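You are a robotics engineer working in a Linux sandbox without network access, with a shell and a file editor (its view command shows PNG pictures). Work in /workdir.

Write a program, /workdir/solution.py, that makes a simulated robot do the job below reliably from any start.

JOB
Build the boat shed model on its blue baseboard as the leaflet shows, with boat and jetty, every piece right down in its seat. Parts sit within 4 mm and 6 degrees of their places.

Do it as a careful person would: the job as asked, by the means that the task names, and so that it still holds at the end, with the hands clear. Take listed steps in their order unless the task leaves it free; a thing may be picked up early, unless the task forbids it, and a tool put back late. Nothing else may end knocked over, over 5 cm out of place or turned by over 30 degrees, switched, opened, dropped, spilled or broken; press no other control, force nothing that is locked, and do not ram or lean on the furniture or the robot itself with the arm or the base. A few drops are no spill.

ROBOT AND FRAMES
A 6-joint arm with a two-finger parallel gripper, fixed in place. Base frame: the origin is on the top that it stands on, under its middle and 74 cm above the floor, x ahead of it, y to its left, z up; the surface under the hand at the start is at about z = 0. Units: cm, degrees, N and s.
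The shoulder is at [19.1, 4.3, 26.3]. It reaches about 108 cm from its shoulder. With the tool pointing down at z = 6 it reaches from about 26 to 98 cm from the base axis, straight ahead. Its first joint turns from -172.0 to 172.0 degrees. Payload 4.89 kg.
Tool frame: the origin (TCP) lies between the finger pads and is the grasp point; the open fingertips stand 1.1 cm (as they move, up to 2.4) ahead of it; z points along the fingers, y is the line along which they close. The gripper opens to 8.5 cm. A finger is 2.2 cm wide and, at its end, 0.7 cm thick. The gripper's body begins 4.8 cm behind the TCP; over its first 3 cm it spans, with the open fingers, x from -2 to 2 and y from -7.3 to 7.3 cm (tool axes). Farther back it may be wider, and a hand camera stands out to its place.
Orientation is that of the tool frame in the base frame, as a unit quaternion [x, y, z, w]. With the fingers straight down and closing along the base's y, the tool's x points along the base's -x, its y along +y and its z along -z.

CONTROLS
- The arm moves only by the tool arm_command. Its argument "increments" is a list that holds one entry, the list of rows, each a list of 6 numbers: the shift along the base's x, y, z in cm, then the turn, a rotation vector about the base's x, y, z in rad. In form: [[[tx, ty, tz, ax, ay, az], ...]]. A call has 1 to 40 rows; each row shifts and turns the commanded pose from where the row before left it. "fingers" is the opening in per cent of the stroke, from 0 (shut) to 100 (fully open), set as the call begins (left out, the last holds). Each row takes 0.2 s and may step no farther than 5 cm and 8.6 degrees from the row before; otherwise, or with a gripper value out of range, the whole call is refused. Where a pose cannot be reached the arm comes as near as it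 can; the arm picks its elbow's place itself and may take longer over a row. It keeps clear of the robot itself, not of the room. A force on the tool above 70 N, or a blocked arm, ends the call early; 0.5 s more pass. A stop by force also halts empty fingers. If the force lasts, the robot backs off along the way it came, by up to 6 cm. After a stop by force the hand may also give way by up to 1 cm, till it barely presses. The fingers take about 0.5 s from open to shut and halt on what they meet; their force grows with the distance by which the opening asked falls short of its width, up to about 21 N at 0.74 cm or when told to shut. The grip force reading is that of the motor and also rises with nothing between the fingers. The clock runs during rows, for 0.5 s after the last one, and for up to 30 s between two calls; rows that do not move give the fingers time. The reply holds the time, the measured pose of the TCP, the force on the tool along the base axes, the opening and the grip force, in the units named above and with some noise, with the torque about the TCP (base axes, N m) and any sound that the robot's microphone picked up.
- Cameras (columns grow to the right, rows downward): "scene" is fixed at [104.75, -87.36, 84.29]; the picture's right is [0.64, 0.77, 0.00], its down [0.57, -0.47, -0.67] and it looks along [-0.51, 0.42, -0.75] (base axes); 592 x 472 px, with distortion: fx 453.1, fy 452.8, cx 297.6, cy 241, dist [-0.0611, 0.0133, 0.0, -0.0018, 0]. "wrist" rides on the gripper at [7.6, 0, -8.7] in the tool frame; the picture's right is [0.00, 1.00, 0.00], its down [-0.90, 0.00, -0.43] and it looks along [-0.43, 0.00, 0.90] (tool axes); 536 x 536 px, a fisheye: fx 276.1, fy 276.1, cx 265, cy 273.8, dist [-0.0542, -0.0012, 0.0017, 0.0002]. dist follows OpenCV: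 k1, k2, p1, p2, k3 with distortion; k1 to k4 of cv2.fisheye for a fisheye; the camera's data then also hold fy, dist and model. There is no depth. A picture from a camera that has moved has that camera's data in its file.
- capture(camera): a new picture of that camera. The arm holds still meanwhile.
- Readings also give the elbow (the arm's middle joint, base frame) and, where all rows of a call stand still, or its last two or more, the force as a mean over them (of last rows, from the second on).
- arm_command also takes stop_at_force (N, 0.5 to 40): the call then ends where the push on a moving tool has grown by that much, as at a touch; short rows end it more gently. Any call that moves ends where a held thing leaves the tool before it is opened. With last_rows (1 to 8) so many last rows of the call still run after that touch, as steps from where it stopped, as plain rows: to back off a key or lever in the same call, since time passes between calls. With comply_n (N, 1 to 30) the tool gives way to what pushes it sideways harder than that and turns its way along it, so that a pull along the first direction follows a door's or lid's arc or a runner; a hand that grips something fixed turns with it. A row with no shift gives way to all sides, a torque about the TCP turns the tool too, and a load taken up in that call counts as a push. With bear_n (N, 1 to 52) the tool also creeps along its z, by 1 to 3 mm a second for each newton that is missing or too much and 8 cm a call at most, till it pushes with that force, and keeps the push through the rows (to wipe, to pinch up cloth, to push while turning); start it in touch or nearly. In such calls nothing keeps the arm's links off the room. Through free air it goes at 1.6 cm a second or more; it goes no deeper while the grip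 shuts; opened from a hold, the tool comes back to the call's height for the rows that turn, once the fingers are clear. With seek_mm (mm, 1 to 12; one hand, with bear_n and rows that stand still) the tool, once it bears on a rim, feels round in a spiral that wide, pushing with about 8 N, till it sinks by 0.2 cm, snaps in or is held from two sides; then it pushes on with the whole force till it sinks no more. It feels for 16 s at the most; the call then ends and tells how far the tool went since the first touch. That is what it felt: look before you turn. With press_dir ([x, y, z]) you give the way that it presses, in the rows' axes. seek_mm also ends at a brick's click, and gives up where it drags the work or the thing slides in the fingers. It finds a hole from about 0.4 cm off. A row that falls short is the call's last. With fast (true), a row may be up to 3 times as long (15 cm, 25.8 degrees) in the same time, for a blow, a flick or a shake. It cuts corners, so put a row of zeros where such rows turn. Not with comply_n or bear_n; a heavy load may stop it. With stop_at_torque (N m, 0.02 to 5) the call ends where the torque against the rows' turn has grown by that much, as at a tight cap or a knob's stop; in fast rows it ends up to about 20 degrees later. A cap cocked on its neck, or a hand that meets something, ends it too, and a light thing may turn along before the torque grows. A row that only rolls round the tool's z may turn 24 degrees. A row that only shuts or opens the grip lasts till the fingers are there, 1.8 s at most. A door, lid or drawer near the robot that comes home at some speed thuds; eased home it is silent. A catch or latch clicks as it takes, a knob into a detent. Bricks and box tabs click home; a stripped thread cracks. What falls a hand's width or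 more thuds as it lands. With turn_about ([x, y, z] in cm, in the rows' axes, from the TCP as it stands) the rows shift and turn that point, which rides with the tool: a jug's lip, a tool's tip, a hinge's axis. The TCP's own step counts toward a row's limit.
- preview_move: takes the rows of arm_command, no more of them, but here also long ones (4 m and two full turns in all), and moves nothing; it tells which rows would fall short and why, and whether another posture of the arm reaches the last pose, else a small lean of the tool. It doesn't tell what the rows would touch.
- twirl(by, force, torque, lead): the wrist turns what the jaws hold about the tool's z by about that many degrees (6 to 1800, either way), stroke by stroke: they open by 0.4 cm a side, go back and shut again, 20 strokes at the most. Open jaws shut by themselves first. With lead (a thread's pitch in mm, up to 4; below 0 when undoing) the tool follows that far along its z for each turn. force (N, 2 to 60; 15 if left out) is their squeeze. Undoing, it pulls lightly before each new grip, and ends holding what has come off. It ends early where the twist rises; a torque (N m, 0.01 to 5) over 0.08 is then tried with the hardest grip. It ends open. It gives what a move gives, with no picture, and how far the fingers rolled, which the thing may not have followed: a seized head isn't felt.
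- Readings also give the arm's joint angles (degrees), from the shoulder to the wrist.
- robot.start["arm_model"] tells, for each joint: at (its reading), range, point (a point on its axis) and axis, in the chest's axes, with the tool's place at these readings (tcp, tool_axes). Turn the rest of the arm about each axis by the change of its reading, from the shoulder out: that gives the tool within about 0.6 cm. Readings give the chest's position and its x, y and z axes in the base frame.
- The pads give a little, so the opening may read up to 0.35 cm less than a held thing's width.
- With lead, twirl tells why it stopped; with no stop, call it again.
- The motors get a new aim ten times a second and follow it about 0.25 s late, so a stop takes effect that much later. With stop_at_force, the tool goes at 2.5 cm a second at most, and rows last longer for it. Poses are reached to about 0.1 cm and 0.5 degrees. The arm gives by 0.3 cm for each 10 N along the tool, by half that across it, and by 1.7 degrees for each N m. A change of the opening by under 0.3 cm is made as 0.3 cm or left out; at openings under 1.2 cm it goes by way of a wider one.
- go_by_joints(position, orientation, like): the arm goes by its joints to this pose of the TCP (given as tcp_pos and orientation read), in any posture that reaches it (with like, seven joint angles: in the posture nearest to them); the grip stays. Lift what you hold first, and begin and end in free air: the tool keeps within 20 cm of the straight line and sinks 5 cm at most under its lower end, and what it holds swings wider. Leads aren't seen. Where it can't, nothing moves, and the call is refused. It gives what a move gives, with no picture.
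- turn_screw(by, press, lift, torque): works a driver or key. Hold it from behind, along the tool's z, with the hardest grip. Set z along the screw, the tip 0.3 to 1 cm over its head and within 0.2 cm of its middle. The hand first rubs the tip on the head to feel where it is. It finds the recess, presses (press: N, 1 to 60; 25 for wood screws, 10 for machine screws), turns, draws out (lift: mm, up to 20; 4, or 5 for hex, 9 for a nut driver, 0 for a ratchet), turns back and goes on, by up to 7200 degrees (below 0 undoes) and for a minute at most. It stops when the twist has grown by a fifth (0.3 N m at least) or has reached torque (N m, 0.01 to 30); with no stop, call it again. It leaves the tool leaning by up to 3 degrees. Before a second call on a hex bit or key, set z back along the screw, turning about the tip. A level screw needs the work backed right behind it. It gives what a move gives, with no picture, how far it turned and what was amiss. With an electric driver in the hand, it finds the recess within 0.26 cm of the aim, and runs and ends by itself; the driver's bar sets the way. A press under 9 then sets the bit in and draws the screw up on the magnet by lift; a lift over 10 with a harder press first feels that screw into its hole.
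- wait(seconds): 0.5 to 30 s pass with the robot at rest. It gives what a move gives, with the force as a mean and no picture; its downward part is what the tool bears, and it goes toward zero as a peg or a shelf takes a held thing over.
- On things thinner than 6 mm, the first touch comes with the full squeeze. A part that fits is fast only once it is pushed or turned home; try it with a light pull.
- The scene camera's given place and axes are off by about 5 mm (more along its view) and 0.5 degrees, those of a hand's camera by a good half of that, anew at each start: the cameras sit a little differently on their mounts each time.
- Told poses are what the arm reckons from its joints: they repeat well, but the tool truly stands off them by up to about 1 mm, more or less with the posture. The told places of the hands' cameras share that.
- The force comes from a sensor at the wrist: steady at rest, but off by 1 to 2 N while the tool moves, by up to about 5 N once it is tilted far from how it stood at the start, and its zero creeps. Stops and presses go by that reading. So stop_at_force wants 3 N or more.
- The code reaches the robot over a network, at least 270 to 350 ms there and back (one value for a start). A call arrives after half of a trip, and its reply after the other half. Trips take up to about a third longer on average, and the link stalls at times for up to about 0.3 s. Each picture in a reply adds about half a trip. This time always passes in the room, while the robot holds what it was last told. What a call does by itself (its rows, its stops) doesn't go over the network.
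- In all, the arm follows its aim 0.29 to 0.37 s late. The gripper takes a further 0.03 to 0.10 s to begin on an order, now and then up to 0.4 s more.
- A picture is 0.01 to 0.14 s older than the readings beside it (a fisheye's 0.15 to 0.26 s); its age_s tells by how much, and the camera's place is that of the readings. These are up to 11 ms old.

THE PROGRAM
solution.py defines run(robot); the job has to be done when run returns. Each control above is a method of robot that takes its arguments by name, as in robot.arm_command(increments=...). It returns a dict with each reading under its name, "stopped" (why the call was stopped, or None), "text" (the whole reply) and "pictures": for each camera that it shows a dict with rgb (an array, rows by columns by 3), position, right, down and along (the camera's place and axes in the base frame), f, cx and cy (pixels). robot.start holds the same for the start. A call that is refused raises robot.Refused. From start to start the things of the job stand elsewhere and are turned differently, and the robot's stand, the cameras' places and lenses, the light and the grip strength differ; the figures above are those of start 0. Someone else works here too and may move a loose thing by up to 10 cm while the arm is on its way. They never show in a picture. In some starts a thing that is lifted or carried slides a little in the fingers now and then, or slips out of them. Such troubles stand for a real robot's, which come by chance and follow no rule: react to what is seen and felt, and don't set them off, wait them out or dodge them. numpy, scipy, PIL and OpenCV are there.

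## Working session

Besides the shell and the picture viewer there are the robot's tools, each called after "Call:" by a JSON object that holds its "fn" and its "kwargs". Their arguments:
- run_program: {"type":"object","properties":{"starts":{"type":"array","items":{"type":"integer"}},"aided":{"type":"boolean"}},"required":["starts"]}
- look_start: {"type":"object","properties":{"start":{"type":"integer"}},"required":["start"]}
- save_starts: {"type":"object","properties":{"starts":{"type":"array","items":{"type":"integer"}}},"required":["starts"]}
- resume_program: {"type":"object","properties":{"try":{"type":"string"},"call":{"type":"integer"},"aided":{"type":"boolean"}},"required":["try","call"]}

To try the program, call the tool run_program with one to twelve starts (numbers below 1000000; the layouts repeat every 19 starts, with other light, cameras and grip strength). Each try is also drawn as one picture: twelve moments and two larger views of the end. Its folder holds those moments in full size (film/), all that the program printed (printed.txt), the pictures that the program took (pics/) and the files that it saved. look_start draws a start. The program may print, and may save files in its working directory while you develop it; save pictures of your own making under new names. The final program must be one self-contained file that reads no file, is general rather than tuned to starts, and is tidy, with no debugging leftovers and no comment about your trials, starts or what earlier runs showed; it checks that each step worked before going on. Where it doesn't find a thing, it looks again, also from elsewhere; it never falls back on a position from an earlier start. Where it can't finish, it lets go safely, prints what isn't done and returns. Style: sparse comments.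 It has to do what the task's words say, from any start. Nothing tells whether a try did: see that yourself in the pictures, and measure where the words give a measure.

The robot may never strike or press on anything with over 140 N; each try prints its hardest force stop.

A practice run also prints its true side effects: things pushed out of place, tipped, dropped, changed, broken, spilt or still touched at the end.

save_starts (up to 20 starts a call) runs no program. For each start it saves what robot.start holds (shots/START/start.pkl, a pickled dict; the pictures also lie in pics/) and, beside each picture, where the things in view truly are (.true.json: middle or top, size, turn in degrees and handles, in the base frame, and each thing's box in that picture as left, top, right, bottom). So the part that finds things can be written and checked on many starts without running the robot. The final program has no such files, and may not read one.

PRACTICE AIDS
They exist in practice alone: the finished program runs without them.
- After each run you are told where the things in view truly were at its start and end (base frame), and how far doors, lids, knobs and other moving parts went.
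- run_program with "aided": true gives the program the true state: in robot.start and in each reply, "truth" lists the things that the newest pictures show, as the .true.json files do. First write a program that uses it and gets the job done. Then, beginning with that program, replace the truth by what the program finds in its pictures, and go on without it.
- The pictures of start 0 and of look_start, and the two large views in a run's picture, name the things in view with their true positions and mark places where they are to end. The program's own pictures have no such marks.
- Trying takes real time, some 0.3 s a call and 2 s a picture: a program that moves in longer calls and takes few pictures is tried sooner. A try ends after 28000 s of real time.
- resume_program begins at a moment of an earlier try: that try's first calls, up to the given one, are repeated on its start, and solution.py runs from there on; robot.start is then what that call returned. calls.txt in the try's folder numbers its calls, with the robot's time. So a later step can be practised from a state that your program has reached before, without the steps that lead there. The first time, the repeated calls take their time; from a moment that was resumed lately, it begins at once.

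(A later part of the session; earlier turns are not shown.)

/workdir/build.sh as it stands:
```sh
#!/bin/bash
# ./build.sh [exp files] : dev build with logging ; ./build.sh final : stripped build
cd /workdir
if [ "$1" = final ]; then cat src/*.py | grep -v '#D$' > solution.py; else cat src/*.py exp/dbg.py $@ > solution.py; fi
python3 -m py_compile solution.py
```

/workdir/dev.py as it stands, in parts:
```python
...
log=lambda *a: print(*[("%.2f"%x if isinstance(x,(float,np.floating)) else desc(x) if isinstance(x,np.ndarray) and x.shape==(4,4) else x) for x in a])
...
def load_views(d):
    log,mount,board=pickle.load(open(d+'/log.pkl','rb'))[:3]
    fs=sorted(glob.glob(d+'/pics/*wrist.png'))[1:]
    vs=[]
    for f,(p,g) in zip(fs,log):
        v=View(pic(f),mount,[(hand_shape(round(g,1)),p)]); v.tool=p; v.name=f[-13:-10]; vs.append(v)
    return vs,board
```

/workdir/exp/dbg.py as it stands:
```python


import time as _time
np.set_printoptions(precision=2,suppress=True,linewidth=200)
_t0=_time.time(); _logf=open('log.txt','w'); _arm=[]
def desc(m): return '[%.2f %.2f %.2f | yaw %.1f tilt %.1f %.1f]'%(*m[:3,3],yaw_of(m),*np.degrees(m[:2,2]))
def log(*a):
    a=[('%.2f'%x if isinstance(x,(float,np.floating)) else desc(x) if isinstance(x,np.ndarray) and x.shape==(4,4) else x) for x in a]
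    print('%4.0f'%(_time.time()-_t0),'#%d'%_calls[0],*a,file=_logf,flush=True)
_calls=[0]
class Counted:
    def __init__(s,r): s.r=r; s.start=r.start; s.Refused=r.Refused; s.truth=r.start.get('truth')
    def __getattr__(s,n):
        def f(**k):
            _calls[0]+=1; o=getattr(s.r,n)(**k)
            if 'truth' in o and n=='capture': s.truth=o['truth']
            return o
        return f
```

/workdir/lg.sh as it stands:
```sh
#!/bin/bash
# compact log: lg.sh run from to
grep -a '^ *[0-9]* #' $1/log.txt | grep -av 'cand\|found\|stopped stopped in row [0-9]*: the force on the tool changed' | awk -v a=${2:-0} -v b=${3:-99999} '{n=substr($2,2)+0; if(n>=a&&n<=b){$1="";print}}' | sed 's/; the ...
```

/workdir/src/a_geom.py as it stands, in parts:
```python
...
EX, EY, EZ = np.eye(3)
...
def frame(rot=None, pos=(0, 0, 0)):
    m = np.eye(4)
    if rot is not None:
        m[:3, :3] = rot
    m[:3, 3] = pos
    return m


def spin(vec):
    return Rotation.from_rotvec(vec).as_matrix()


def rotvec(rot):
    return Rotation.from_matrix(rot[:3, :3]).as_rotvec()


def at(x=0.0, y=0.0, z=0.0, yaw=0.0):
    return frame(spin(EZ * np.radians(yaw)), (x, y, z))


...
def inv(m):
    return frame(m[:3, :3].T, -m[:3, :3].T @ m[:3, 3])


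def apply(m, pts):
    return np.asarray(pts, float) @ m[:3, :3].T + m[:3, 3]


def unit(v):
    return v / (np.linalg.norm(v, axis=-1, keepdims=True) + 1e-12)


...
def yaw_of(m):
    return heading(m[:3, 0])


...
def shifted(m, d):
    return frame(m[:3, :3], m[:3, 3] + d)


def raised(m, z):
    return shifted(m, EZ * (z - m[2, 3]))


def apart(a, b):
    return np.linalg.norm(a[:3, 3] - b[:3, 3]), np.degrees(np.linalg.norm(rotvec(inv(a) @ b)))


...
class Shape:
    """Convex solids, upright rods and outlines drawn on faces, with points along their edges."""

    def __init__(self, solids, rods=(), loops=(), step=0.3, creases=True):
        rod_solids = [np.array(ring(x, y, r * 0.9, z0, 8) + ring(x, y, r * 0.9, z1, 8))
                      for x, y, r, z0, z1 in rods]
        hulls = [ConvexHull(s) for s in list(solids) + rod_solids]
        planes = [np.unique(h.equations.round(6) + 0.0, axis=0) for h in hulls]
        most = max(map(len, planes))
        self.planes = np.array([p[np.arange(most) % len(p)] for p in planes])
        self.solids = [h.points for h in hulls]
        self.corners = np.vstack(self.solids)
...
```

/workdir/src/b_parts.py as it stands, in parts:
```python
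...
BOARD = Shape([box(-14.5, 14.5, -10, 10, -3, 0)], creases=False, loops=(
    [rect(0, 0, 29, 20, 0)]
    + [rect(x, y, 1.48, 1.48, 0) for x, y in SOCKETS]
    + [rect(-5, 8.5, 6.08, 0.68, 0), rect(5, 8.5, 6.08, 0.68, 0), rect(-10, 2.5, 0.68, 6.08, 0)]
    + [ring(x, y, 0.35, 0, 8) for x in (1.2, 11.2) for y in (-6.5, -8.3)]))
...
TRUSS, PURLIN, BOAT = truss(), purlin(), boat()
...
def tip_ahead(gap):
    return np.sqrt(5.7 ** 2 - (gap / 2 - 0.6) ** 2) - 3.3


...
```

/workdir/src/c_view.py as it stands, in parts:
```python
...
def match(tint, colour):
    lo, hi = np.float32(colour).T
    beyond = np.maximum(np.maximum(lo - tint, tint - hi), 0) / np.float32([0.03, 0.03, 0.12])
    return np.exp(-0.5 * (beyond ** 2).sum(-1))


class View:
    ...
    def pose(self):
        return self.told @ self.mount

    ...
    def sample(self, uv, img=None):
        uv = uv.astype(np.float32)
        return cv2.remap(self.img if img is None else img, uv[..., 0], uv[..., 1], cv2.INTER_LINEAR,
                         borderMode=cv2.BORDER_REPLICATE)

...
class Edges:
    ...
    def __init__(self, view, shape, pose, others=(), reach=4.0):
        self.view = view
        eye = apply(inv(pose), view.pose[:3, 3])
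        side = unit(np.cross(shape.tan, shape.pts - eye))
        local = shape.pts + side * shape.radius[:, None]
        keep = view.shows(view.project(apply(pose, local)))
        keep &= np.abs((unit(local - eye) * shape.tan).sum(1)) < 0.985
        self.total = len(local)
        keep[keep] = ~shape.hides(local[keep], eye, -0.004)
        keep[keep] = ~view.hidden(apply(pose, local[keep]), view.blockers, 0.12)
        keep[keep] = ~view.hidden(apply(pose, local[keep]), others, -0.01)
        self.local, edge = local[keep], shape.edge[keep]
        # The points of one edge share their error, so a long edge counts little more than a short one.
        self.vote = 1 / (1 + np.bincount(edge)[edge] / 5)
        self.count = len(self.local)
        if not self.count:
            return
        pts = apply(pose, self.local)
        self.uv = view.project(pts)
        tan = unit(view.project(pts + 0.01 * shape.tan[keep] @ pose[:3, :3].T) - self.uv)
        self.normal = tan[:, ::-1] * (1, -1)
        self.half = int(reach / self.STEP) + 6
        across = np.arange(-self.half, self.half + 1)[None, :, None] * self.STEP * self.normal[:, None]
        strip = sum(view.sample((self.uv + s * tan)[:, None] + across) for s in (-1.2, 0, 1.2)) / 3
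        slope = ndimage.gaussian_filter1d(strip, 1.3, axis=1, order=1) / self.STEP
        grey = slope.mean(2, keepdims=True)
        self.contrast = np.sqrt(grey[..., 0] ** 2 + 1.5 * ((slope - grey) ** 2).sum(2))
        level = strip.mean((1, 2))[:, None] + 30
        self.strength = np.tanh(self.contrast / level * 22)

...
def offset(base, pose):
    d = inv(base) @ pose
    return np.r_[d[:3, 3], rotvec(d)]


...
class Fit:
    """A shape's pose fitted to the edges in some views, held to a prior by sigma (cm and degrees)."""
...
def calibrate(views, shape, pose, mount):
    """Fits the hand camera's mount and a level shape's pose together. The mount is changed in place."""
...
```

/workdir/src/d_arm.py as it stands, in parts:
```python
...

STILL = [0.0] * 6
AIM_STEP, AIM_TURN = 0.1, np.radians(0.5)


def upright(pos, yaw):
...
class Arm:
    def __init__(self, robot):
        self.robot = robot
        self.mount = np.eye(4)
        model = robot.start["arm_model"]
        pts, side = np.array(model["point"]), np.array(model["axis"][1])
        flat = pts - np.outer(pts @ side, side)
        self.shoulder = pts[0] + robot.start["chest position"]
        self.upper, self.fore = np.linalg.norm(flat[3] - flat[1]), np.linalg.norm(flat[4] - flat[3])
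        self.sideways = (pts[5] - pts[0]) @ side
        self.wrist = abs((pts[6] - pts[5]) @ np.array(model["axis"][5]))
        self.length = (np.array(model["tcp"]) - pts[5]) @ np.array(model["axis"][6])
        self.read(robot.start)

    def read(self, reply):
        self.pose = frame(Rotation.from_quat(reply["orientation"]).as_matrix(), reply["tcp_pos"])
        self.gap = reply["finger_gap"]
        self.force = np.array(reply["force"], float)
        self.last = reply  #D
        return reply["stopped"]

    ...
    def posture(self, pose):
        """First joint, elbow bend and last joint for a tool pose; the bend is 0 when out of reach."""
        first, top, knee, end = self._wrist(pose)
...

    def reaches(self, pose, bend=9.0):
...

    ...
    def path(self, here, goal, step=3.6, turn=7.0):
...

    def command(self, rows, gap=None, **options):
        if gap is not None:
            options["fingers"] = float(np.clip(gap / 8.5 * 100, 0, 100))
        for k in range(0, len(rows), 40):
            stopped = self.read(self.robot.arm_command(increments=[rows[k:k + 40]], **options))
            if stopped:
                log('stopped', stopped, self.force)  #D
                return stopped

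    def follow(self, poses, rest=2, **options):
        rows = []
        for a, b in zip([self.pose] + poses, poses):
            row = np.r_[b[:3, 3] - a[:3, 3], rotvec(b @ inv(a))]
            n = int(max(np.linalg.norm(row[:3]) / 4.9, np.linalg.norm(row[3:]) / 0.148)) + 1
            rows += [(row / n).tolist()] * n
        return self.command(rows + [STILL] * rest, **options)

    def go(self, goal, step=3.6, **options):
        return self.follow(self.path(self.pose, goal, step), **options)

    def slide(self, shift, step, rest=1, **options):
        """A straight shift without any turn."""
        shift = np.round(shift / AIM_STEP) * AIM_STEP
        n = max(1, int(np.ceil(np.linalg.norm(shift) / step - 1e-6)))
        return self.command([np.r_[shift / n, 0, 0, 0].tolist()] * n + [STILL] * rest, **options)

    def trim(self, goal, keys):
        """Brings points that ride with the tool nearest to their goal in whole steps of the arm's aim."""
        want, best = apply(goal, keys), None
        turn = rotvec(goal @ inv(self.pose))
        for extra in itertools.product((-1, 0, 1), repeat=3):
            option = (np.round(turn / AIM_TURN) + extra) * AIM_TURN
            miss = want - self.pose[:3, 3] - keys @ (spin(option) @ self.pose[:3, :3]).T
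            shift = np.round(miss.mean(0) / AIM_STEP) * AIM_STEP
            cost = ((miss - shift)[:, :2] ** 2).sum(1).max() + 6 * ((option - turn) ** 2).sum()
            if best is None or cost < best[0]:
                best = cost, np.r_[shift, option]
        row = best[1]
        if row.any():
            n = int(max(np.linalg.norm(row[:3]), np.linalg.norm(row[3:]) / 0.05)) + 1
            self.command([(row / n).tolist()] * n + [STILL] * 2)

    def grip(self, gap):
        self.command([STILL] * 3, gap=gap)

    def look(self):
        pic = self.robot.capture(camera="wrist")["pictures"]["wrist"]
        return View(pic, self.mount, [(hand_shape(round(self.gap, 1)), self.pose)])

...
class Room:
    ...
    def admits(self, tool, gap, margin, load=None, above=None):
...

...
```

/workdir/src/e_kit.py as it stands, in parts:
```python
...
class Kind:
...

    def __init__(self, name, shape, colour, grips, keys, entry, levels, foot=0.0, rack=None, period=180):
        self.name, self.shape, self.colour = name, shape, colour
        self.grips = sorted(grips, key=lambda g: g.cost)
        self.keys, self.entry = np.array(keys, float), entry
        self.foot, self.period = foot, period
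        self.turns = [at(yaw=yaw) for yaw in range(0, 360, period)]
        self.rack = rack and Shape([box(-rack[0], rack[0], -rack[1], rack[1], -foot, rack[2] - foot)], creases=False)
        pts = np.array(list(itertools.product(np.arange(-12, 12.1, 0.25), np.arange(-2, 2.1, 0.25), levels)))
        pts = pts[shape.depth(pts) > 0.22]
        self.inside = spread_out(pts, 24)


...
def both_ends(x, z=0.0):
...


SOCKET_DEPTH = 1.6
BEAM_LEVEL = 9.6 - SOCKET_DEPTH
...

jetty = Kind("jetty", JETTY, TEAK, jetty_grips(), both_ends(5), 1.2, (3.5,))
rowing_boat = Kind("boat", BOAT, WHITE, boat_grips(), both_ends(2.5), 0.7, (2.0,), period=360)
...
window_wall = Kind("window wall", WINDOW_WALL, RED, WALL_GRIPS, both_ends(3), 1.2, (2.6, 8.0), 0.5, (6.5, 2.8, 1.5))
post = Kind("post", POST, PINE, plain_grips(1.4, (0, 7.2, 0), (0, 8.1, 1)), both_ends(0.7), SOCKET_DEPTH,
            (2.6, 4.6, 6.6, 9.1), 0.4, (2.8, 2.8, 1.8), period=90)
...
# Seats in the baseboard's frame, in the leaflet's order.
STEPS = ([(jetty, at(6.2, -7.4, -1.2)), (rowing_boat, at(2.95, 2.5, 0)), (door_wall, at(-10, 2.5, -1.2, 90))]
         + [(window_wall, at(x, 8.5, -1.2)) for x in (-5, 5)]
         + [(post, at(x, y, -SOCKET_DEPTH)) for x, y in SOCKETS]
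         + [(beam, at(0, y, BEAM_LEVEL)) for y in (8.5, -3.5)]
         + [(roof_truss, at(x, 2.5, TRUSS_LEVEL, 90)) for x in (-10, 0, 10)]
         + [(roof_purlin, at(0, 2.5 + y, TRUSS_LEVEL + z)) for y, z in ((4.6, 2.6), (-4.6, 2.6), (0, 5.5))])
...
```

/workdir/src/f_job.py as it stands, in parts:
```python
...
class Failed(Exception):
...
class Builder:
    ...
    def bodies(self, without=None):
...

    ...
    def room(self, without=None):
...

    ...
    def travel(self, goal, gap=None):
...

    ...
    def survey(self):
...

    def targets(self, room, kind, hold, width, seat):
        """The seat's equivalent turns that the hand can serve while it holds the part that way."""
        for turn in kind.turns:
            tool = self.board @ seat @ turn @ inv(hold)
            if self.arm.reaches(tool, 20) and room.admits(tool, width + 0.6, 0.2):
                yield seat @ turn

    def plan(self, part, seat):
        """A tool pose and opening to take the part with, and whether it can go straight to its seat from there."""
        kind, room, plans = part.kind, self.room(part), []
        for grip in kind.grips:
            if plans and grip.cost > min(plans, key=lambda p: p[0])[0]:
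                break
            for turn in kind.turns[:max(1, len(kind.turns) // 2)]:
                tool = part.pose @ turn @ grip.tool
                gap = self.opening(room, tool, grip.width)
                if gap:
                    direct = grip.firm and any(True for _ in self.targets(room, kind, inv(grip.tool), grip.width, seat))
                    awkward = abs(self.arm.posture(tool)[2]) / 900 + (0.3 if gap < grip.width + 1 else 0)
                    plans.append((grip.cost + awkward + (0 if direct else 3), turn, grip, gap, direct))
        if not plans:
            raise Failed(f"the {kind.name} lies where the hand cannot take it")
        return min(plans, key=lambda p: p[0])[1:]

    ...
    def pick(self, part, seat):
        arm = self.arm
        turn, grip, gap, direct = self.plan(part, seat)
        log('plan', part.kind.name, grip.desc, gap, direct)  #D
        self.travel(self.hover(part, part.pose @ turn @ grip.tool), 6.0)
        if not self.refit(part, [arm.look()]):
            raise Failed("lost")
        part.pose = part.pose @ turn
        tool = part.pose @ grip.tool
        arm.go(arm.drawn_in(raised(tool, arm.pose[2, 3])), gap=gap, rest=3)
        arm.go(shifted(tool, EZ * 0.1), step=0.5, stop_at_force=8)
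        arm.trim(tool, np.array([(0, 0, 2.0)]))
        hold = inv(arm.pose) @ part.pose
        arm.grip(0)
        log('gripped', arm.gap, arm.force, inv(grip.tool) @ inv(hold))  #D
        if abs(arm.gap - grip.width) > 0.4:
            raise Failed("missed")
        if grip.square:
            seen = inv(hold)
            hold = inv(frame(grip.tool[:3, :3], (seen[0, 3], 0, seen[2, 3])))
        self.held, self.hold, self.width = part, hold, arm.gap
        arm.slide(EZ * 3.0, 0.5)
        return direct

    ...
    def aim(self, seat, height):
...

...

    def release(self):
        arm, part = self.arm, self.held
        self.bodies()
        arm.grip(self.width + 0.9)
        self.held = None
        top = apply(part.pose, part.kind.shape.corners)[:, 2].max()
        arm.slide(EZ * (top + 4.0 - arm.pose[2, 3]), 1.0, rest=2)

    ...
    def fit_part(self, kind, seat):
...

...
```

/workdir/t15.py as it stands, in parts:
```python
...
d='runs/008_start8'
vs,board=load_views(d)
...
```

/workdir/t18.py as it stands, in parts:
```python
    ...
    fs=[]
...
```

```bash
cd /workdir && python3 - <<'E'
p='src/c_view.py'; s=open(p).read()
s=s.replace("""        level = strip.mean((1, 2))[:, None] + 30
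""","""        if shape.colour is not None:
            own = match(view.sample(self.uv[:, None] + across, view.tint), shape.colour)
            self.contrast *= 0.3 + 0.7 * ndimage.gaussian_filter1d(ndimage.maximum_filter1d(own, 11, axis=1), 1, axis=1)
        level = strip.mean((1, 2))[:, None] + 30
""")
open(p,'w').write(s)
p='src/a_geom.py'; s=open(p).read()
s=s.replace('''with points along their edges."""
''','''with points along their edges."""
    colour = None
''')
open(p,'w').write(s)

p='src/d_arm.py'; s=open(p).read()
s=s.replace("AIM_STEP, AIM_TURN = 0.1, np.radians(0.5)\n","")
s=s.replace("""        self.read(robot.start)
""","""        self.read(robot.start)
        self.aim = self.pose
""")
a=s.index("    def command(self"); b=s.index("    def grip(self")
s=s[:a]+'''    def command(self, rows, gap=None, **options):
        """Sends rows and keeps track of the commanded pose, which the arm meets only to about a millimetre."""
        if gap is not None:
            options["fingers"] = float(np.clip(gap / 8.5 * 100, 0, 100))
        for k in range(0, len(rows), 40):
            start = self.aim
            stopped = self.read(self.robot.arm_command(increments=[rows[k:k + 40]], **options))
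            for row in np.array(rows[k:k + 40]):
                self.aim = frame(spin(row[3:]) @ self.aim[:3, :3], self.aim[:3, 3] + row[:3])
            if stopped:
                way = unit(self.aim[:3, 3] - start[:3, 3])
                self.aim = shifted(self.aim, way * (way @ (self.pose - self.aim)[:3, 3]))
            far, turn = apart(self.aim, self.pose)
            if far > 0.3 or turn > 1.5:
                log('aim reset', far, turn)  #D
                self.aim = self.pose
            if stopped:
                log('stopped', stopped, self.force)  #D
                return stopped

    def follow(self, poses, rest=2, **options):
        rows = []
        for a, b in zip([self.aim] + poses, poses):
            row = np.r_[b[:3, 3] - a[:3, 3], rotvec(b @ inv(a))]
            n = int(max(np.linalg.norm(row[:3]) / 4.9, np.linalg.norm(row[3:]) / 0.148)) + 1
            rows += [(row / n).tolist()] * n
        return self.command(rows + [STILL] * rest, **options)

    def go(self, goal, step=3.6, **options):
        return self.follow(self.path(self.pose, goal, step), **options)

    def slide(self, shift, step, rest=1, **options):
        """A straight shift without any turn."""
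        n = max(1, int(np.ceil(np.linalg.norm(shift) / step - 1e-6)))
        return self.command([np.r_[shift / n, 0, 0, 0].tolist()] * n + [STILL] * rest, **options)

    def trim(self, goal, keys, within):
        """Goes to the goal anew, from different sides, until points that ride with the tool are near enough."""
        want = apply(goal, keys)
        self.go(goal, 0.5)
        for k in range(8):
            miss = (want - apply(self.pose, keys))[:, :2]
            if np.linalg.norm(miss, axis=1).max() < within + 0.005 * k:
                break
            turn_off = want.mean(0) - goal[:3, 3] - self.pose[:3, :3] @ keys.mean(0)
            centred = shifted(goal, turn_off * (1, 1, 0))
            self.follow([shifted(centred, apply(at(yaw=137 * k), (0.12, 0, 0.2))), centred])

'''+s[b:]
open(p,'w').write(s)

p='src/e_kit.py'; s=open(p).read()
s=s.replace("SOCKET_DEPTH = 1.6","SOCKET_DEPTH = 2.0").replace("both_ends(5), 1.2, (3.5,)","both_ends(5), 2.0, (3.5,)").replace("at(6.2, -7.4, -1.2)","at(6.2, -7.4, -2.0)").replace("at(2.95, 2.5, 0)","at(3.43, 2.5, 0)")
s=s.replace("(0, 7.2, 0), (0, 8.1, 1))","(0, 7.2, 0), (0, 8.5, 1))")
s=s.replace("""levels, foot=0.0, rack=None, period=180):
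        self.name, self.shape, self.colour = name, shape, colour
""","""levels, foot=0.0, rack=None, period=180):
        self.name, self.shape, self.colour = name, shape, colour
        shape.colour = None if shape is BOAT else colour
""")
open(p,'w').write(s)

p='src/f_job.py'; s=open(p).read()
a=s.index("    def targets(self"); b=s.index("    def plan(self")
s=s[:a]+'''    def targets(self, room, kind, hold, width, seat):
        """The seat's equivalent turns that the hand can serve, each with how far above the seat it has to let go."""
        for turn in kind.turns:
            tool = self.board @ seat @ turn @ inv(hold)
            if self.arm.reaches(tool, 20):
                for short in np.arange(0, 1.05 if kind is post else 0.05, 0.1):
                    if room.admits(shifted(tool, EZ * short), width + 0.6, 0.2, above=0.1):
                        yield seat @ turn, short
                        break

'''+s[b:]
a=s.index("        arm.go(shifted(tool, EZ * 0.1), step=0.5"); b=s.index("    def release(self")
s=s[:a]+'''        if arm.go(tool, step=0.5, stop_at_force=6):
            raise Failed("touched")
        hold = inv(arm.pose) @ part.pose
        arm.grip(0)
        log('gripped', arm.gap, arm.force, inv(grip.tool) @ inv(hold))  #D
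        if abs(arm.gap - grip.width) > 0.4:
            raise Failed("missed")
        pads = at(z=tip_ahead(grip.width) - 1)
        hold = pads @ frame(spin(np.cross(hold[:3, 1], EY * np.sign(hold[1, 1])))) @ inv(pads) @ hold
        self.held, self.hold, self.width = part, shifted(hold, -EY * hold[1, 3]), arm.gap
        arm.slide(EZ * 3.0, 0.5)
        return direct

    # -------- seating

    def check_hold(self, view):
        part = self.held
        pivot = self.arm.pose @ at(z=tip_ahead(self.width) - 1)
        others = self.bodies(part) + [(BOARD, self.board)]
        fit = Fit([view], part.kind.shape, part.pose, (0.05, 0.04, 0.05, 0.25, 0.4, 0.3), others, None, pivot)
        wide = Fit([view], part.kind.shape, part.pose, (0.3, 0.04, 0.3, 0.25, 4, 0.3), others, (0.5, 0.05, 0.5, 0, 6, 0), pivot)
        for f in fit, wide: log('  hold', offset(pivot, f.pose @ inv(part.pose) @ pivot) * (1, 1, 1, 57, 57, 57), f.score, f.count, f.support[[0, 2, 4]])  #D
        if wide.score > fit.score + 0.06:
            fit = wide
        if fit.score > 0.5:
            self.hold = inv(self.arm.pose) @ fit.pose

    def check_board(self, view, span=(0.8, 0.8, 0, 0, 0, 2)):
        level = at(*self.board[:2, 3], 3, yaw_of(self.board))
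        fit = Fit([view], BOARD, level, (1, 1, 0.1, 0.15, 0.15, 2), self.bodies(), span)
        log('  board', inv(self.board) @ fit.pose, fit.score, fit.count, fit.support[[0, 1, 5]])  #D
        if fit.score > 0.6:
            self.board = fit.pose
            return True

    def over(self, seat, height):
        return self.board @ at(z=height) @ seat @ inv(self.hold)

    def left(self, seat):
        """The held part's key points relative to their places in the seat, in the baseboard's axes."""
        keys = self.held.kind.keys
        return apply(inv(self.board) @ self.arm.pose @ self.hold, keys) - apply(seat, keys)

    def observe(self):
        view = self.arm.look()
        self.check_hold(view)
        if not self.check_board(view):
            raise Failed("board lost")

    def insert(self, seat):
        arm, part = self.arm, self.held
        kind = part.kind
        seat, short = min(self.targets(self.room(), kind, self.hold, self.width, seat),
                          key=lambda t: t[1] + abs(arm.posture(self.over(t[0], 0))[2]) / 2000)
        top = max([0] + [p.seat[2, 3] + p.kind.shape.hi[2] for p in self.parts if p.seat is not None])
        self.travel(self.over(seat, max(top - seat[2, 3], kind.entry) + 1.8))
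        self.observe()
        arm.go(raised(self.over(seat, 0), arm.pose[2, 3]))
        arm.go(self.over(seat, kind.entry + 0.5), 0.4, stop_at_force=4)
        self.observe()
        self.probe(seat)  #D
        for attempt in range(5):
            arm.trim(self.over(seat, kind.entry + 0.25), apply(self.hold, kind.keys), 0.035)
            log('  aimed', self.left(seat).ravel())  #D
            arm.slide(-EZ * (self.left(seat)[:, 2].mean() - short + (0 if short else 0.8)), 0.08, stop_at_force=3.5)
            log('  down', short, self.left(seat).ravel(), arm.force)  #D
            if short + 0.2 < self.left(seat)[:, 2].mean() < kind.entry - 0.3:
                arm.slide(-EZ * (self.left(seat)[:, 2].mean() + 0.8), 0.08, stop_at_force=8)
                log('  push', self.left(seat).ravel(), arm.force)  #D
            self.observe()
            log('  seated', self.left(seat).ravel(), arm.force)  #D
            if self.left(seat)[:, 2].max() < short + 0.35:
                break
            arm.slide(EZ * (kind.entry + 0.4 - self.left(seat)[:, 2].min()), 0.3)
        else:
            raise Failed("would not go in")
        self.release()
        part.seat = seat
        view = arm.look()
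        self.check_board(view)
        fit = Fit([view], kind.shape, self.board @ seat, (0.3, 0.3, 0.5, 1, 1, 2), self.bodies(part) + [(BOARD, self.board)], (0.3, 0.3, 0.8, 0, 0, 1))
        log('  after', inv(self.board @ seat) @ fit.pose, fit.score)  #D

'''+s[b:]
s=s.replace("""                    direct = grip.firm and any(True for _ in self.targets(room, kind, inv(grip.tool), grip.width, seat))
""","""                    direct = grip.firm and any(self.targets(room, kind, inv(grip.tool), grip.width, seat))
""")
open(p,'w').write(s)
E
cat > exp/e6.py <<'E'


import pickle,traceback
done=set()
def probe(b,seat):
    a=b.arm; k=b.held.kind
    if k in done or k is window_wall or (k is post and seat[1,3]>0): return
    done.add(k)
    for ax in (0,1):
        for off in (-.2,-.15,-.1,-.05,.05,.1,.15,.2):
            s=seat@frame(None,np.eye(3)[ax]*off)
            a.go(b.over(s,k.entry+.25),.3)
            loc=lambda: (b.left(seat)@seat[:3,:3])
            l0=loc()
            st=a.slide(-EZ*.75,.08,stop_at_force=3)
            l1=loc(); f=a.force@(b.board@seat)[:3,:3]
            log('PROBE',k.name,'xy'[ax],l0[0,0],l0[:,1],'->',l1[0,0],l1[:,1],'depth',k.entry-l1[:,2].mean(),f.round(1),'STOP' if st else '')
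            a.slide(EZ*(k.entry+.4-l1[:,2].mean()),.3)
            if st or k in (beam,roof_truss,roof_purlin):
                h=b.hold; b.check_hold(a.look()); d=apart(h,b.hold)
                if d[1]>.6: log('PROBE pivoted',*d)
Builder.probe=probe
def run(robot):
    robot=Counted(robot); b=Builder(robot); a=b.arm; L=[]
    look=a.look
    def look2():
        v=look(); L.append((a.pose,a.gap,b.hold if b.held else None,b.board)); return v
    a.look=look2
    try:
        b.calibrate(); b.survey()
        for kind,seat in STEPS:
            b.fit_part(kind,seat)
    except Exception: traceback.print_exc()
    pickle.dump((L,a.mount,b.board),open('log.pkl','wb'))
E
sed -i 's/for f,(p,g) in zip(fs,log):/for f,(p,g,*more) in zip(fs,log):/; s/v.tool=p;/v.tool=p; v.more=more;/' dev.py
python3 t18.py | cut -c1-100 | sed -n '5,13p;17,19p'; ./build.sh exp/e6.py
```

```text
91 door wall [-0.09 -0.04  0.06  0.12  0.63 -0.06] 0.85 [1. 1. 1.] board [ 0.02 -0.    0.06 -0.02 -0
93 door wall [-0.13 -0.01  0.08  0.21  0.68 -0.05] 0.88 [1. 1. 1.] board [-0.02  0.01  0.03  0.03 -0
114 window wall [-0.09  0.01 -0.03  0.19  0.9   0.15] 0.72 [1. 1. 1.] board [ 0.01  0.02 -0.01 -0.03
116 window wall [-0.11 -0.03 -0.03  0.23  1.    0.26] 0.74 [1. 1. 1.] board [-0.01  0.01  0.01 -0.04
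134 post [-0.09 -0.03  0.05  0.29 -0.45  0.  ] 0.79 [0.79 0.93 0.32] board [ 0.02  0.03  0.08 -0.06 
212 post [-0.08  0.01  0.14  0.12 -0.66 -0.04] 0.94 [0.96 0.95 0.99] board [-0.03  0.02  0.02 -0.03 
214 post [-0.07 -0.02  0.15  0.19 -0.59  0.01] 0.88 [0.88 0.84 0.99] board [-0.    0.02  0.06 -0.12 
231 post [-0.1   0.02  0.12  0.28 -0.45  0.01] 0.96 [0.96 0.96 0.99] board [ 0.    0.02  0.01  0.04 
233 post [-0.12  0.02  0.13  0.28 -0.47 -0.02] 0.96 [1. 1. 1.] board [-0.01 -0.01  0.03 -0.01 -0.   
84 pos [ 58.71 -62.24   0.45] yaw 134.57 tilt [ 0.08 -0.04] 0.790302258344434 [1.   0.77 1.   0.75 1
105 pos [ 62.24 -58.64   0.49] yaw 135.20 tilt [ 0.09 -0.03] 0.938656728486265 [1.   0.92 1.   0.89 
107 pos [ 62.25 -58.64   0.46] yaw 135.05 tilt [ 0.1  -0.03] 0.9259141966450595 [1.   0.9  1.   0.89
```

Call:
{"fn": "run_program", "kwargs": {"starts": [8], "aided": true}}

```text
start 8: the program ran to its end; ended at 609 s after 324 calls; force stops 0; side effects: shed wall is still touched; picture: runs/011_start8/film.png
truly, at the start (base frame, cm): boat shed baseboard middle [34.6, -49.6, 1.9], turned 130.0 degrees; model post middle [52.6, -75.0, 6.2], turned 135.0 degrees; model post middle [49.2, -71.7, 6.2], turned 135.0 degrees; model post middle [45.9, -68.4, 6.2], turned 135.0 degrees; model post middle [56.0, -71.6, 6.2], turned 135.0 degrees; model post middle [52.6, -68.3, 6.2], turned 135.0 degrees; model post middle [49.3, -65.0, 6.2], turned 135.0 degrees; model window wall middle [65.8, -55.1, 4.7], turned 135.0 degrees; model window wall middle [62.2, -58.7, 4.7], turned 135.0 degrees; model door wall middle [58.7, -62.2, 4.7], turned 135.0 degrees; model rowing boat middle [35.1, -83.6, 1.2], turned -113.0 degrees; model jetty middle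 [72.6, -67.7, 1.9], turned -180.0 degrees; model wall beam middle [49.0, -30.1, 0.6], turned 133.0 degrees; model wall beam middle [46.0, -36.9, 0.6], turned 140.0 degrees; model roof truss middle [19.5, -35.0, 3.8], turned 135.0 degrees; model roof truss middle [15.6, -31.1, 3.8], turned 135.0 degrees
truly, at the end (base frame, cm): boat shed baseboard middle [34.6, -49.6, 1.9], turned 130.0 degrees; model post middle [52.6, -75.0, 6.2], turned 135.0 degrees; model post middle [49.2, -71.7, 6.2], turned 135.0 degrees; model post middle [45.9, -68.4, 6.2], turned 135.0 degrees; model post middle [56.0, -71.6, 6.2], turned 135.0 degrees; model post middle [52.6, -68.3, 6.2], turned 135.0 degrees; model post middle [49.3, -65.0, 6.2], turned 135.0 degrees; model window wall middle [65.8, -55.1, 4.7], turned 135.0 degrees; model window wall middle [62.2, -58.7, 4.7], turned 135.0 degrees; model door wall middle [39.2, -58.6, 7.6], turned 40.0 degrees; model rowing boat middle [30.5, -48.6, 4.2], turned 130.0 degrees; model jetty middle [36.2, -40.1, 2.9], turned 130.0 degrees; model wall beam middle [49.0, -30.1, 0.6], turned 133.0 degrees; model wall beam middle [46.0, -36.9, 0.6], turned 140.0 degrees; model roof truss middle [19.5, -35.0, 3.8], turned 135.0 degrees; model roof truss middle [15.6, -31.1, 3.8], turned 135.0 degrees
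Traceback (most recent call last):
  File "solution.py", line 1289, in run
    b.fit_part(kind,seat)
    ~~~~~~~~~~^^^^^^^^^^^
  File "solution.py", line 1232, in fit_part
    return self.insert(seat)
           ~~~~~~~~~~~^^^^^^
  File "solution.py", line 1194, in insert
    raise Failed("would not go in")
<run_path>.Failed: would not go in
```

```bash
cd /workdir && ./lg.sh runs/011_start8 34 | awk '!/ hold /||/xx/' | cut -c1-125
```

```text
 #34 plan jetty ((0, 0, 3.4), np.float64(1.0), 180, -12, 0, 0) 5.40 True
 #35 aim reset 0.32 0.36
 #36 refit jetty [0.08 -0.04 0.01 | yaw 0.2 tilt -0.1 -0.0] 0.91 184 [0.96 0.82 1. 0.85 0.98 0.72] 1.00
 #39 gripped 3.18 [0.2 0.5 0. ] [0.00 -0.01 -0.09 | yaw 0.0 tilt 0.2 0.2]
 #42 board [-0.08 -0.01 -0.01 | yaw -0.0 tilt -0.0 -0.0] 0.96 339 [0.86 0.95 0.91]
 #45 board [0.01 -0.00 0.01 | yaw 0.0 tilt -0.0 0.0] 0.99 365 [1. 0.96 0.98]
 #47 PROBE jetty x -0.16 [0.07 0.09] -> -0.24 [0.05 0.08] depth 0.05 [-0.1 0.6 0.2] STOP
 #51 PROBE jetty x -0.12 [-0.04 -0.01] -> -0.04 [-0.03 -0.01] depth 0.24 [ 1.2 0.7 -0.4] STOP
 #55 PROBE jetty x -0.13 [0.04 0.06] -> -0.02 [0.04 0.06] depth 0.23 [ 1.4 -0.4 -0.3] STOP
 #59 PROBE jetty x -0.10 [-0.01 0.01] -> -0.04 [-0.02 -0. ] depth 0.56 [ 0.6 0.9 -0.2]
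 #62 PROBE jetty x 0.08 [0.02 0.03] -> 0.04 [0.02 0.03] depth 0.23 [ 0.3 0.8 -1. ] STOP
 #66 PROBE jetty x 0.05 [0.02 0.03] -> 0.05 [0. 0.02] depth 0.53 [ 1. 0.3 -0.6]
 #69 PROBE jetty x 0.14 [0.02 0.03] -> 0.15 [0.01 0.02] depth 0.06 [-0. 0.4 -0.6] STOP
 #73 PROBE jetty x 0.18 [-0.06 -0.04] -> 0.21 [0.02 0.03] depth 0.06 [ 0.5 0.7 -0.4] STOP
 #77 PROBE jetty y 0.04 [-0.16 -0.16] -> 0.01 [-0.09 -0.09] depth 0.14 [ 0.8 1. -0.6] STOP
 #81 PROBE jetty y 0.02 [-0.13 -0.13] -> 0.00 [-0.05 -0.06] depth 0.25 [ 0.3 1.7 -1. ] STOP
 #85 PROBE jetty y -0.03 [-0.07 -0.07] -> -0.02 [-0.04 -0.04] depth 0.44 [ 0.6 0.4 -0.2]
 #88 PROBE jetty y 0.00 [-0.09 -0.09] -> 0.05 [-0.06 -0.06] depth 0.54 [0.1 0.4 0.4]
 #91 PROBE jetty y -0.02 [0.06 0.06] -> -0.01 [0.04 0.04] depth 0.50 [1.3 0.2 0.3]
 #94 PROBE jetty y 0.00 [0.16 0.16] -> 0.02 [0.04 0.02] depth 0.46 [-0.2 -3. 0.3]
 #97 PROBE jetty y -0.04 [0.1 0.1] -> 0.01 [0.15 0.15] depth 0.07 [-0.1 -0.3 -0.1] STOP
 #101 PROBE jetty y 0.01 [0.16 0.17] -> 0.02 [0.11 0.11] depth 0.16 [0.3 0.3 0.2] STOP
 #107 aimed [-0.05 -0.01 2.28 -0.05 -0.01 2.26]
 #108 down 0.00 [-0. -0.03 -0.04 -0. -0.03 -0.06] [-0.5 0.9 0.2]
 #109 board [0.01 0.00 -0.01 | yaw 0.0 tilt -0.0 0.1] 0.97 286 [1. 0.83 0.87]
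 #109 seated [-0.02 -0.01 -0.03 -0.02 -0.01 -0.04] [-0.5 0.9 0.2]
 #112 board [0.02 0.01 -0.01 | yaw 0.0 tilt 0.0 -0.0] 0.99 398 [1. 0.96 0.97]
 #112 after [0.10 -0.00 -0.07 | yaw -0.1 tilt -0.3 0.2] 0.86
 #112 plan boat ((-0.9, 0, 1.7), np.float64(1.2), 180, 0, 0, 0) 6.00 True
 #114 refit boat [0.06 0.02 0.14 | yaw -0.2 tilt -0.0 0.0] 0.98 287 [0.99 0.98 0.96 0.98 1. 0.98] 0.73
 #117 gripped 3.74 [-0.5 -0.1 0.1] [0.02 0.01 0.05 | yaw -0.2 tilt 0.1 0.1]
 #120 board [0.04 0.03 0.05 | yaw -0.0 tilt -0.0 -0.0] 0.99 325 [0.97 1. 1. ]
 #123 board [0.01 0.02 -0.03 | yaw 0.0 tilt 0.1 0.0] 1.00 306 [1. 1. 1.]
 #125 PROBE boat x -0.17 [0.02 0.02] -> -0.19 [0.01 0.01] depth -0.08 [0.5 0.4 0.6] STOP
 #129 PROBE boat x -0.18 [-0.03 -0.02] -> -0.18 [-0.03 -0.02] depth -0.07 [0.1 0. 0.2] STOP
 #133 PROBE boat x -0.05 [-0. 0.] -> -0.03 [-0.03 -0.03] depth 0.46 [1.1 0.5 0.5] STOP
 #137 PROBE boat x -0.03 [-0.06 -0.05] -> -0.01 [-0.02 -0.02] depth 0.50 [ 0.5 0.6 -0.5]
 #140 PROBE boat x 0.10 [-0.02 -0.01] -> 0.09 [-0.03 -0.02] depth 0.51 [ 0.1 0.4 -0.6]
 #143 PROBE boat x 0.09 [-0.01 -0.01] -> 0.08 [-0.02 -0.02] depth 0.56 [ 0.4 -0.2 -0.4]
 #146 PROBE boat x 0.20 [-0.02 -0.02] -> 0.09 [-0.03 -0.03] depth 0.10 [-0.1 -0.2 -0.2] STOP
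 #150 PROBE boat x 0.18 [-0.01 -0. ] -> 0.11 [-0.01 0. ] depth 0.16 [-4.1 -0.5 -2. ] STOP
 #154 PROBE boat y 0.04 [-0.27 -0.26] -> 0.06 [-0.27 -0.27] depth -0.05 [0.5 0.4 0.2] STOP
 #158 PROBE boat y 0.00 [-0.14 -0.14] -> 0.03 [-0.11 -0.11] depth 0.03 [-0.2 1. -0.4] STOP
 #162 PROBE boat y 0.01 [-0.11 -0.1 ] -> 0.01 [-0.09 -0.08] depth 0.59 [ 0. 1.4 -0.3]
 #165 PROBE boat y 0.05 [-0.14 -0.13] -> 0.02 [-0.06 -0.06] depth 0.60 [-0.1 -0.2 0.2]
 #168 PROBE boat y 0.02 [-0.01 -0.01] -> -0.00 [0. 0.01] depth 0.66 [-0. -0.4 0.2]
 #171 PROBE boat y 0.02 [0.09 0.09] -> 0.00 [0.02 0.02] depth 0.12 [-0.7 -0.5 -0.7] STOP
 #175 PROBE boat y 0.01 [0.08 0.08] -> 0.03 [0.05 0.05] depth 0.15 [-1.3 -0. -0.6] STOP
 #179 PROBE boat y 0.03 [0.13 0.13] -> 0.02 [0.07 0.07] depth 0.10 [-0.7 -1. -0.2] STOP
 #184 aimed [ 0.03 -0.02 0.91 0.03 -0.02 0.93]
 #185 down 0.00 [ 0.02 -0.03 0.02 0.02 -0.03 0.04] [0.3 0.3 0.3]
 #186 board [-0.01 -0.03 0.00 | yaw 0.0 tilt -0.0 -0.0] 0.98 267 [0.96 0.99 1. ]
 #186 seated [ 0.02 -0. 0.04 0.02 -0. 0.06] [0.3 0.3 0.3]
 #189 board [0.00 -0.02 -0.01 | yaw -0.0 tilt 0.0 -0.0] 0.98 335 [0.98 0.99 0.99]
 #189 after [0.01 0.01 0.09 | yaw 0.0 tilt -0.0 -0.3] 0.99
 #189 plan door wall ((0, 0, 6.0), 0, 0, 0, 0.0, 0.0) 2.80 True
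 #191 refit door wall [-0.06 -0.02 -0.02 | yaw 0.1 tilt -0.1 -0.0] 0.97 260 [1. 0.96 1. 0.95 1. 0.97] 1.00
 #194 gripped 0.59 [ 0. -0.4 0.2] [0.16 0.12 0.05 | yaw 0.3 tilt -0.1 0.3]
 #197 board [-0.01 0.00 0.03 | yaw 0.0 tilt -0.1 0.0] 1.00 454 [1. 1. 1.]
 #200 board [-0.02 0.02 -0.02 | yaw -0.0 tilt 0.0 0.0] 1.00 406 [1. 1. 1.]
 #202 PROBE door wall x -0.11 [0.17 0.17] -> -0.10 [0.18 0.18] depth 0.01 [-0.1 0.2 -0. ] STOP
 #206 PROBE door wall x -0.11 [0.11 0.11] -> -0.07 [0.09 0.09] depth 0.14 [-0.4 -0.7 0. ] STOP
 #210 PROBE door wall x -0.08 [0.13 0.14] -> -0.08 [0.08 0.08] depth 0.14 [ 0. -1.1 0.8] STOP
 #214 PROBE door wall x 0.02 [0.12 0.12] -> -0.01 [0.04 0.04] depth 0.19 [-0.7 -0.6 -0.6] STOP
 #218 PROBE door wall x 0.10 [0.17 0.18] -> 0.10 [0.11 0.11] depth 0.03 [-0.2 -0.4 -0.1] STOP
 #222 PROBE door wall x 0.11 [0.13 0.14] -> 0.12 [0.16 0.16] depth 0.03 [0.6 0.4 0.1] STOP
 #226 PROBE door wall x 0.16 [0.15 0.15] -> 0.18 [0.17 0.17] depth 0.02 [-0.2 -0.1 0.4] STOP
 #230 PROBE door wall x 0.27 [0.19 0.19] -> 0.28 [0.17 0.17] depth 0.02 [ 0.3 -0.1 0.8] STOP
 #234 PROBE door wall y 0.03 [-0.04 -0.04] -> 0.04 [0.01 0.02] depth 0.16 [-1.1 0.1 1.2] STOP
 #238 PROBE door wall y 0.07 [0. 0.01] -> 0.01 [-0.01 -0.01] depth 0.17 [-1. 0.3 0.8] STOP
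 #242 PROBE door wall y 0.09 [0.06 0.06] -> 0.13 [0.07 0.07] depth 0.06 [ 0.1 0.1 -0. ] STOP
 #246 PROBE door wall y 0.09 [0.09 0.09] -> 0.10 [0.1 0.11] depth 0.06 [0. 0.5 0.8] STOP
 #250 PROBE door wall y 0.07 [0.19 0.19] -> 0.10 [0.19 0.19] depth 0.01 [ 0.6 -0.2 0.1] STOP
 #254 PROBE door wall y 0.09 [0.31 0.31] -> 0.08 [0.29 0.29] depth 0.01 [0. 0. 0.4] STOP
 #258 PROBE door wall y 0.15 [0.32 0.33] -> 0.10 [0.31 0.32] depth -0.00 [ 0.1 -0.1 0.4] STOP
 #262 PROBE door wall y 0.12 [0.39 0.39] -> 0.10 [0.38 0.38] depth -0.03 [0.2 0.1 0.3] STOP
 #273 aimed [ 0.17 -0.03 1.43 0.17 -0.03 1.45]
 #274 down 0.00 [ 0.17 -0.02 1.21 0.17 -0.02 1.22] [ 0.1 -0.4 0.6]
 #275 board [-0.00 0.01 0.02 | yaw -0.0 tilt 0.0 -0.0] 1.00 398 [1. 1. 1.]
 #275 seated [ 0.15 -0.02 1.17 0.15 -0.02 1.2 ] [ 0.1 -0.4 0.6]
 #285 aimed [ 0.14 -0.11 1.41 0.14 -0.11 1.4 ]
 #286 down 0.00 [ 0.12 -0.11 1.17 0.12 -0.11 1.16] [0.1 0.1 0.5]
 #287 board [0.02 -0.01 0.01 | yaw 0.0 tilt -0.1 0.0] 0.99 397 [0.97 1. 0.99]
 #287 seated [ 0.15 -0.1 1.18 0.15 -0.1 1.16] [0.1 0.1 0.5]
 #297 aimed [ 0.17 -0.07 1.46 0.17 -0.07 1.44]
 #298 down 0.00 [ 0.18 -0.09 1.18 0.18 -0.09 1.16] [-0.4 -0.3 1.1]
 #299 board [-0.00 0.00 0.00 | yaw -0.0 tilt 0.0 -0.0] 1.00 397 [1. 1. 1.]
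 #299 seated [ 0.17 -0.08 1.18 0.16 -0.08 1.16] [-0.4 -0.3 1.1]
 #309 aimed [ 0.19 -0.07 1.52 0.19 -0.07 1.5 ]
 #310 down 0.00 [ 0.17 -0.06 1.18 0.17 -0.06 1.16] [-0.1 -0.4 0.7]
 #311 board [0.00 -0.00 0.00 | yaw -0.0 tilt 0.0 0.0] 1.00 397 [1. 1. 1.]
 #311 seated [ 0.18 -0.07 1.18 0.18 -0.07 1.16] [-0.1 -0.4 0.7]
 #321 aimed [ 0.2 -0.14 1.43 0.2 -0.14 1.42]
 #322 down 0.00 [ 0.19 -0.11 1.19 0.19 -0.11 1.17] [ 0.3 -0.1 0.6]
 #323 board [-0.00 0.01 -0.00 | yaw 0.0 tilt -0.0 -0.0] 1.00 397 [1. 1. 1.]
 #323 seated [ 0.16 -0.11 1.19 0.16 -0.11 1.17] [ 0.3 -0.1 0.6]
```

```bash
cd /workdir && python3 - <<'E'
p='src/d_arm.py'; s=open(p).read()
a=s.index("    def command(self"); b=s.index("    def trim(self")
s=s[:a]+'''    def follow(self, poses, rest=2, gap=None, **options):
        """Runs through the poses and keeps track of the commanded one, which the arm meets to about a millimetre."""
        if gap is not None:
            options["fingers"] = float(np.clip(gap / 8.5 * 100, 0, 100))
        poses = poses + (poses or [self.aim])[-1:] * rest
        while poses:
            start, rows = self.aim, []
            while poses and len(rows) < 40:
                row = np.r_[poses[0][:3, 3] - self.aim[:3, 3], rotvec(poses[0] @ inv(self.aim))]
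                parts = int(max(np.linalg.norm(row[:3]) / 4.9, np.linalg.norm(row[3:]) / 0.147)) + 1
                row = np.r_[(row[:3] / parts).round(2), (row[3:] / parts).round(3)]
                self.aim = frame(spin(row[3:]) @ self.aim[:3, :3], self.aim[:3, 3] + row[:3])
                rows.append(row.tolist())
                poses = poses[parts == 1:]
            stopped = self.read(self.robot.arm_command(increments=[rows], **options))
            if stopped:
                way = unit(self.aim[:3, 3] - start[:3, 3])
                self.aim = shifted(self.aim, way * (way @ (self.pose - self.aim)[:3, 3]))
            far, turn = apart(self.aim, self.pose)
            if (stopped or not poses) and (far > 0.4 or turn > 2):
                log('aim reset', far, turn)  #D
                self.aim = self.pose
            if stopped:
                log('stopped', stopped, self.force)  #D
                return stopped

    def go(self, goal, step=3.6, **options):
        return self.follow(self.path(self.pose, goal, step), **options)

    def slide(self, shift, step, rest=1, **options):
        """A straight shift without any turn."""
        n = max(1, int(np.ceil(np.linalg.norm(shift) / step - 1e-6)))
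        return self.follow([shifted(self.aim, shift * (k + 1) / n) for k in range(n)], rest, **options)

'''+s[b:]
a=s.index("    def trim(self"); b=s.index("    def look(self")
s=s[:a]+'''    def trim(self, goal, keys, within):
        """Comes to the goal anew, from different sides, until points that ride with the tool are near enough."""
        want = apply(goal, keys)
        self.go(goal, 0.5)
        for k in range(8):
            miss = (want - apply(self.pose, keys)) * (1, 1, 0)
            if np.linalg.norm(miss, axis=1).max() < within + 0.006 * k:
                break
            goal = shifted(goal, miss.mean(0) * 0.5)
            self.follow([shifted(goal, apply(at(yaw=137 * k), (0.12, 0, 0.2))), goal])

    def grip(self, gap):
        self.follow([], 3, gap)

'''+s[b:]
s=s.replace("STILL = [0.0] * 6\n\n\n","")
open(p,'w').write(s)
p='src/f_job.py'; s=open(p).read()
s=s.replace("0.08, stop_at_force=3.5)","0.06, stop_at_force=6)").replace("0.08, stop_at_force=8)","0.06, stop_at_force=9)").replace("kind.keys), 0.035)","kind.keys), 0.04)")
open(p,'w').write(s)
p='exp/e6.py'; s=open(p).read()
s=s.replace("k is window_wall","k in (window_wall,jetty,rowing_boat)").replace("(-.2,-.15,-.1,-.05,.05,.1,.15,.2)","(-.1,.1,-.17,.17)").replace(".08,stop_at_force=3",".06,stop_at_force=6")
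open(p,'w').write(s)
E
./build.sh exp/e6.py
```

```text
(no output)
```

Call:
{"fn": "run_program", "kwargs": {"starts": [8], "aided": true}}

```text
start 8: the program ran to its end; ended at 1031 s after 454 calls; force stops 0; side effects: none; picture: runs/012_start8/film.png
truly, at the start (base frame, cm): boat shed baseboard middle [34.6, -49.6, 1.9], turned 130.0 degrees; model post middle [52.6, -75.0, 6.2], turned 135.0 degrees; model post middle [49.2, -71.7, 6.2], turned 135.0 degrees; model post middle [45.9, -68.4, 6.2], turned 135.0 degrees; model post middle [56.0, -71.6, 6.2], turned 135.0 degrees; model post middle [52.6, -68.3, 6.2], turned 135.0 degrees; model post middle [49.3, -65.0, 6.2], turned 135.0 degrees; model window wall middle [65.8, -55.1, 4.7], turned 135.0 degrees; model window wall middle [62.2, -58.7, 4.7], turned 135.0 degrees; model door wall middle [58.7, -62.2, 4.7], turned 135.0 degrees; model rowing boat middle [35.1, -83.6, 1.2], turned -113.0 degrees; model jetty middle [72.6, -67.7, 1.9], turned -180.0 degrees; model wall beam middle [49.0, -30.1, 0.6], turned 133.0 degrees; model wall beam middle [46.0, -36.9, 0.6], turned 140.0 degrees; model roof truss middle [19.5, -35.0, 3.8], turned 135.0 degrees; model roof truss middle [15.6, -31.1, 3.8], turned 135.0 degrees
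truly, at the end (base frame, cm): boat shed baseboard middle [34.6, -49.6, 1.9], turned 130.0 degrees; model post middle [30.8, -39.7, 6.8], turned 130.0 degrees; model post middle [43.8, -54.9, 6.8], turned 40.0 degrees; model post middle [28.1, -55.1, 6.8], turned 130.0 degrees; model post middle [37.3, -47.3, 6.8], turned 130.0 degrees; model post middle [21.6, -47.5, 6.8], turned -50.0 degrees; model post middle [34.6, -62.7, 6.8], turned 130.0 degrees; model window wall middle [24.9, -51.3, 6.0], turned 130.0 degrees; model window wall middle [31.4, -58.9, 6.0], turned 131.0 degrees; model door wall middle [39.2, -58.8, 6.0], turned 40.0 degrees; model rowing boat middle [30.5, -48.6, 4.2], turned 131.0 degrees; model jetty middle [36.2, -40.1, 2.9], turned 130.0 degrees; model wall beam middle [37.3, -47.3, 11.1], turned 131.0 degrees; model wall beam middle [28.1, -55.1, 11.1], turned 131.0 degrees; model roof truss middle [39.2, -58.8, 15.0], turned 130.0 degrees; model roof truss middle [32.7, -51.2, 15.0], turned 131.0 degrees
Traceback (most recent call last):
  File "solution.py", line 1283, in run
    b.fit_part(kind,seat)
    ~~~~~~~~~~^^^^^^^^^^^
  File "solution.py", line 1225, in fit_part
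    if self.pick(part, seat):
       ~~~~~~~~~^^^^^^^^^^^^
  File "solution.py", line 1119, in pick
    raise Failed("missed")
<run_path>.Failed: missed
```

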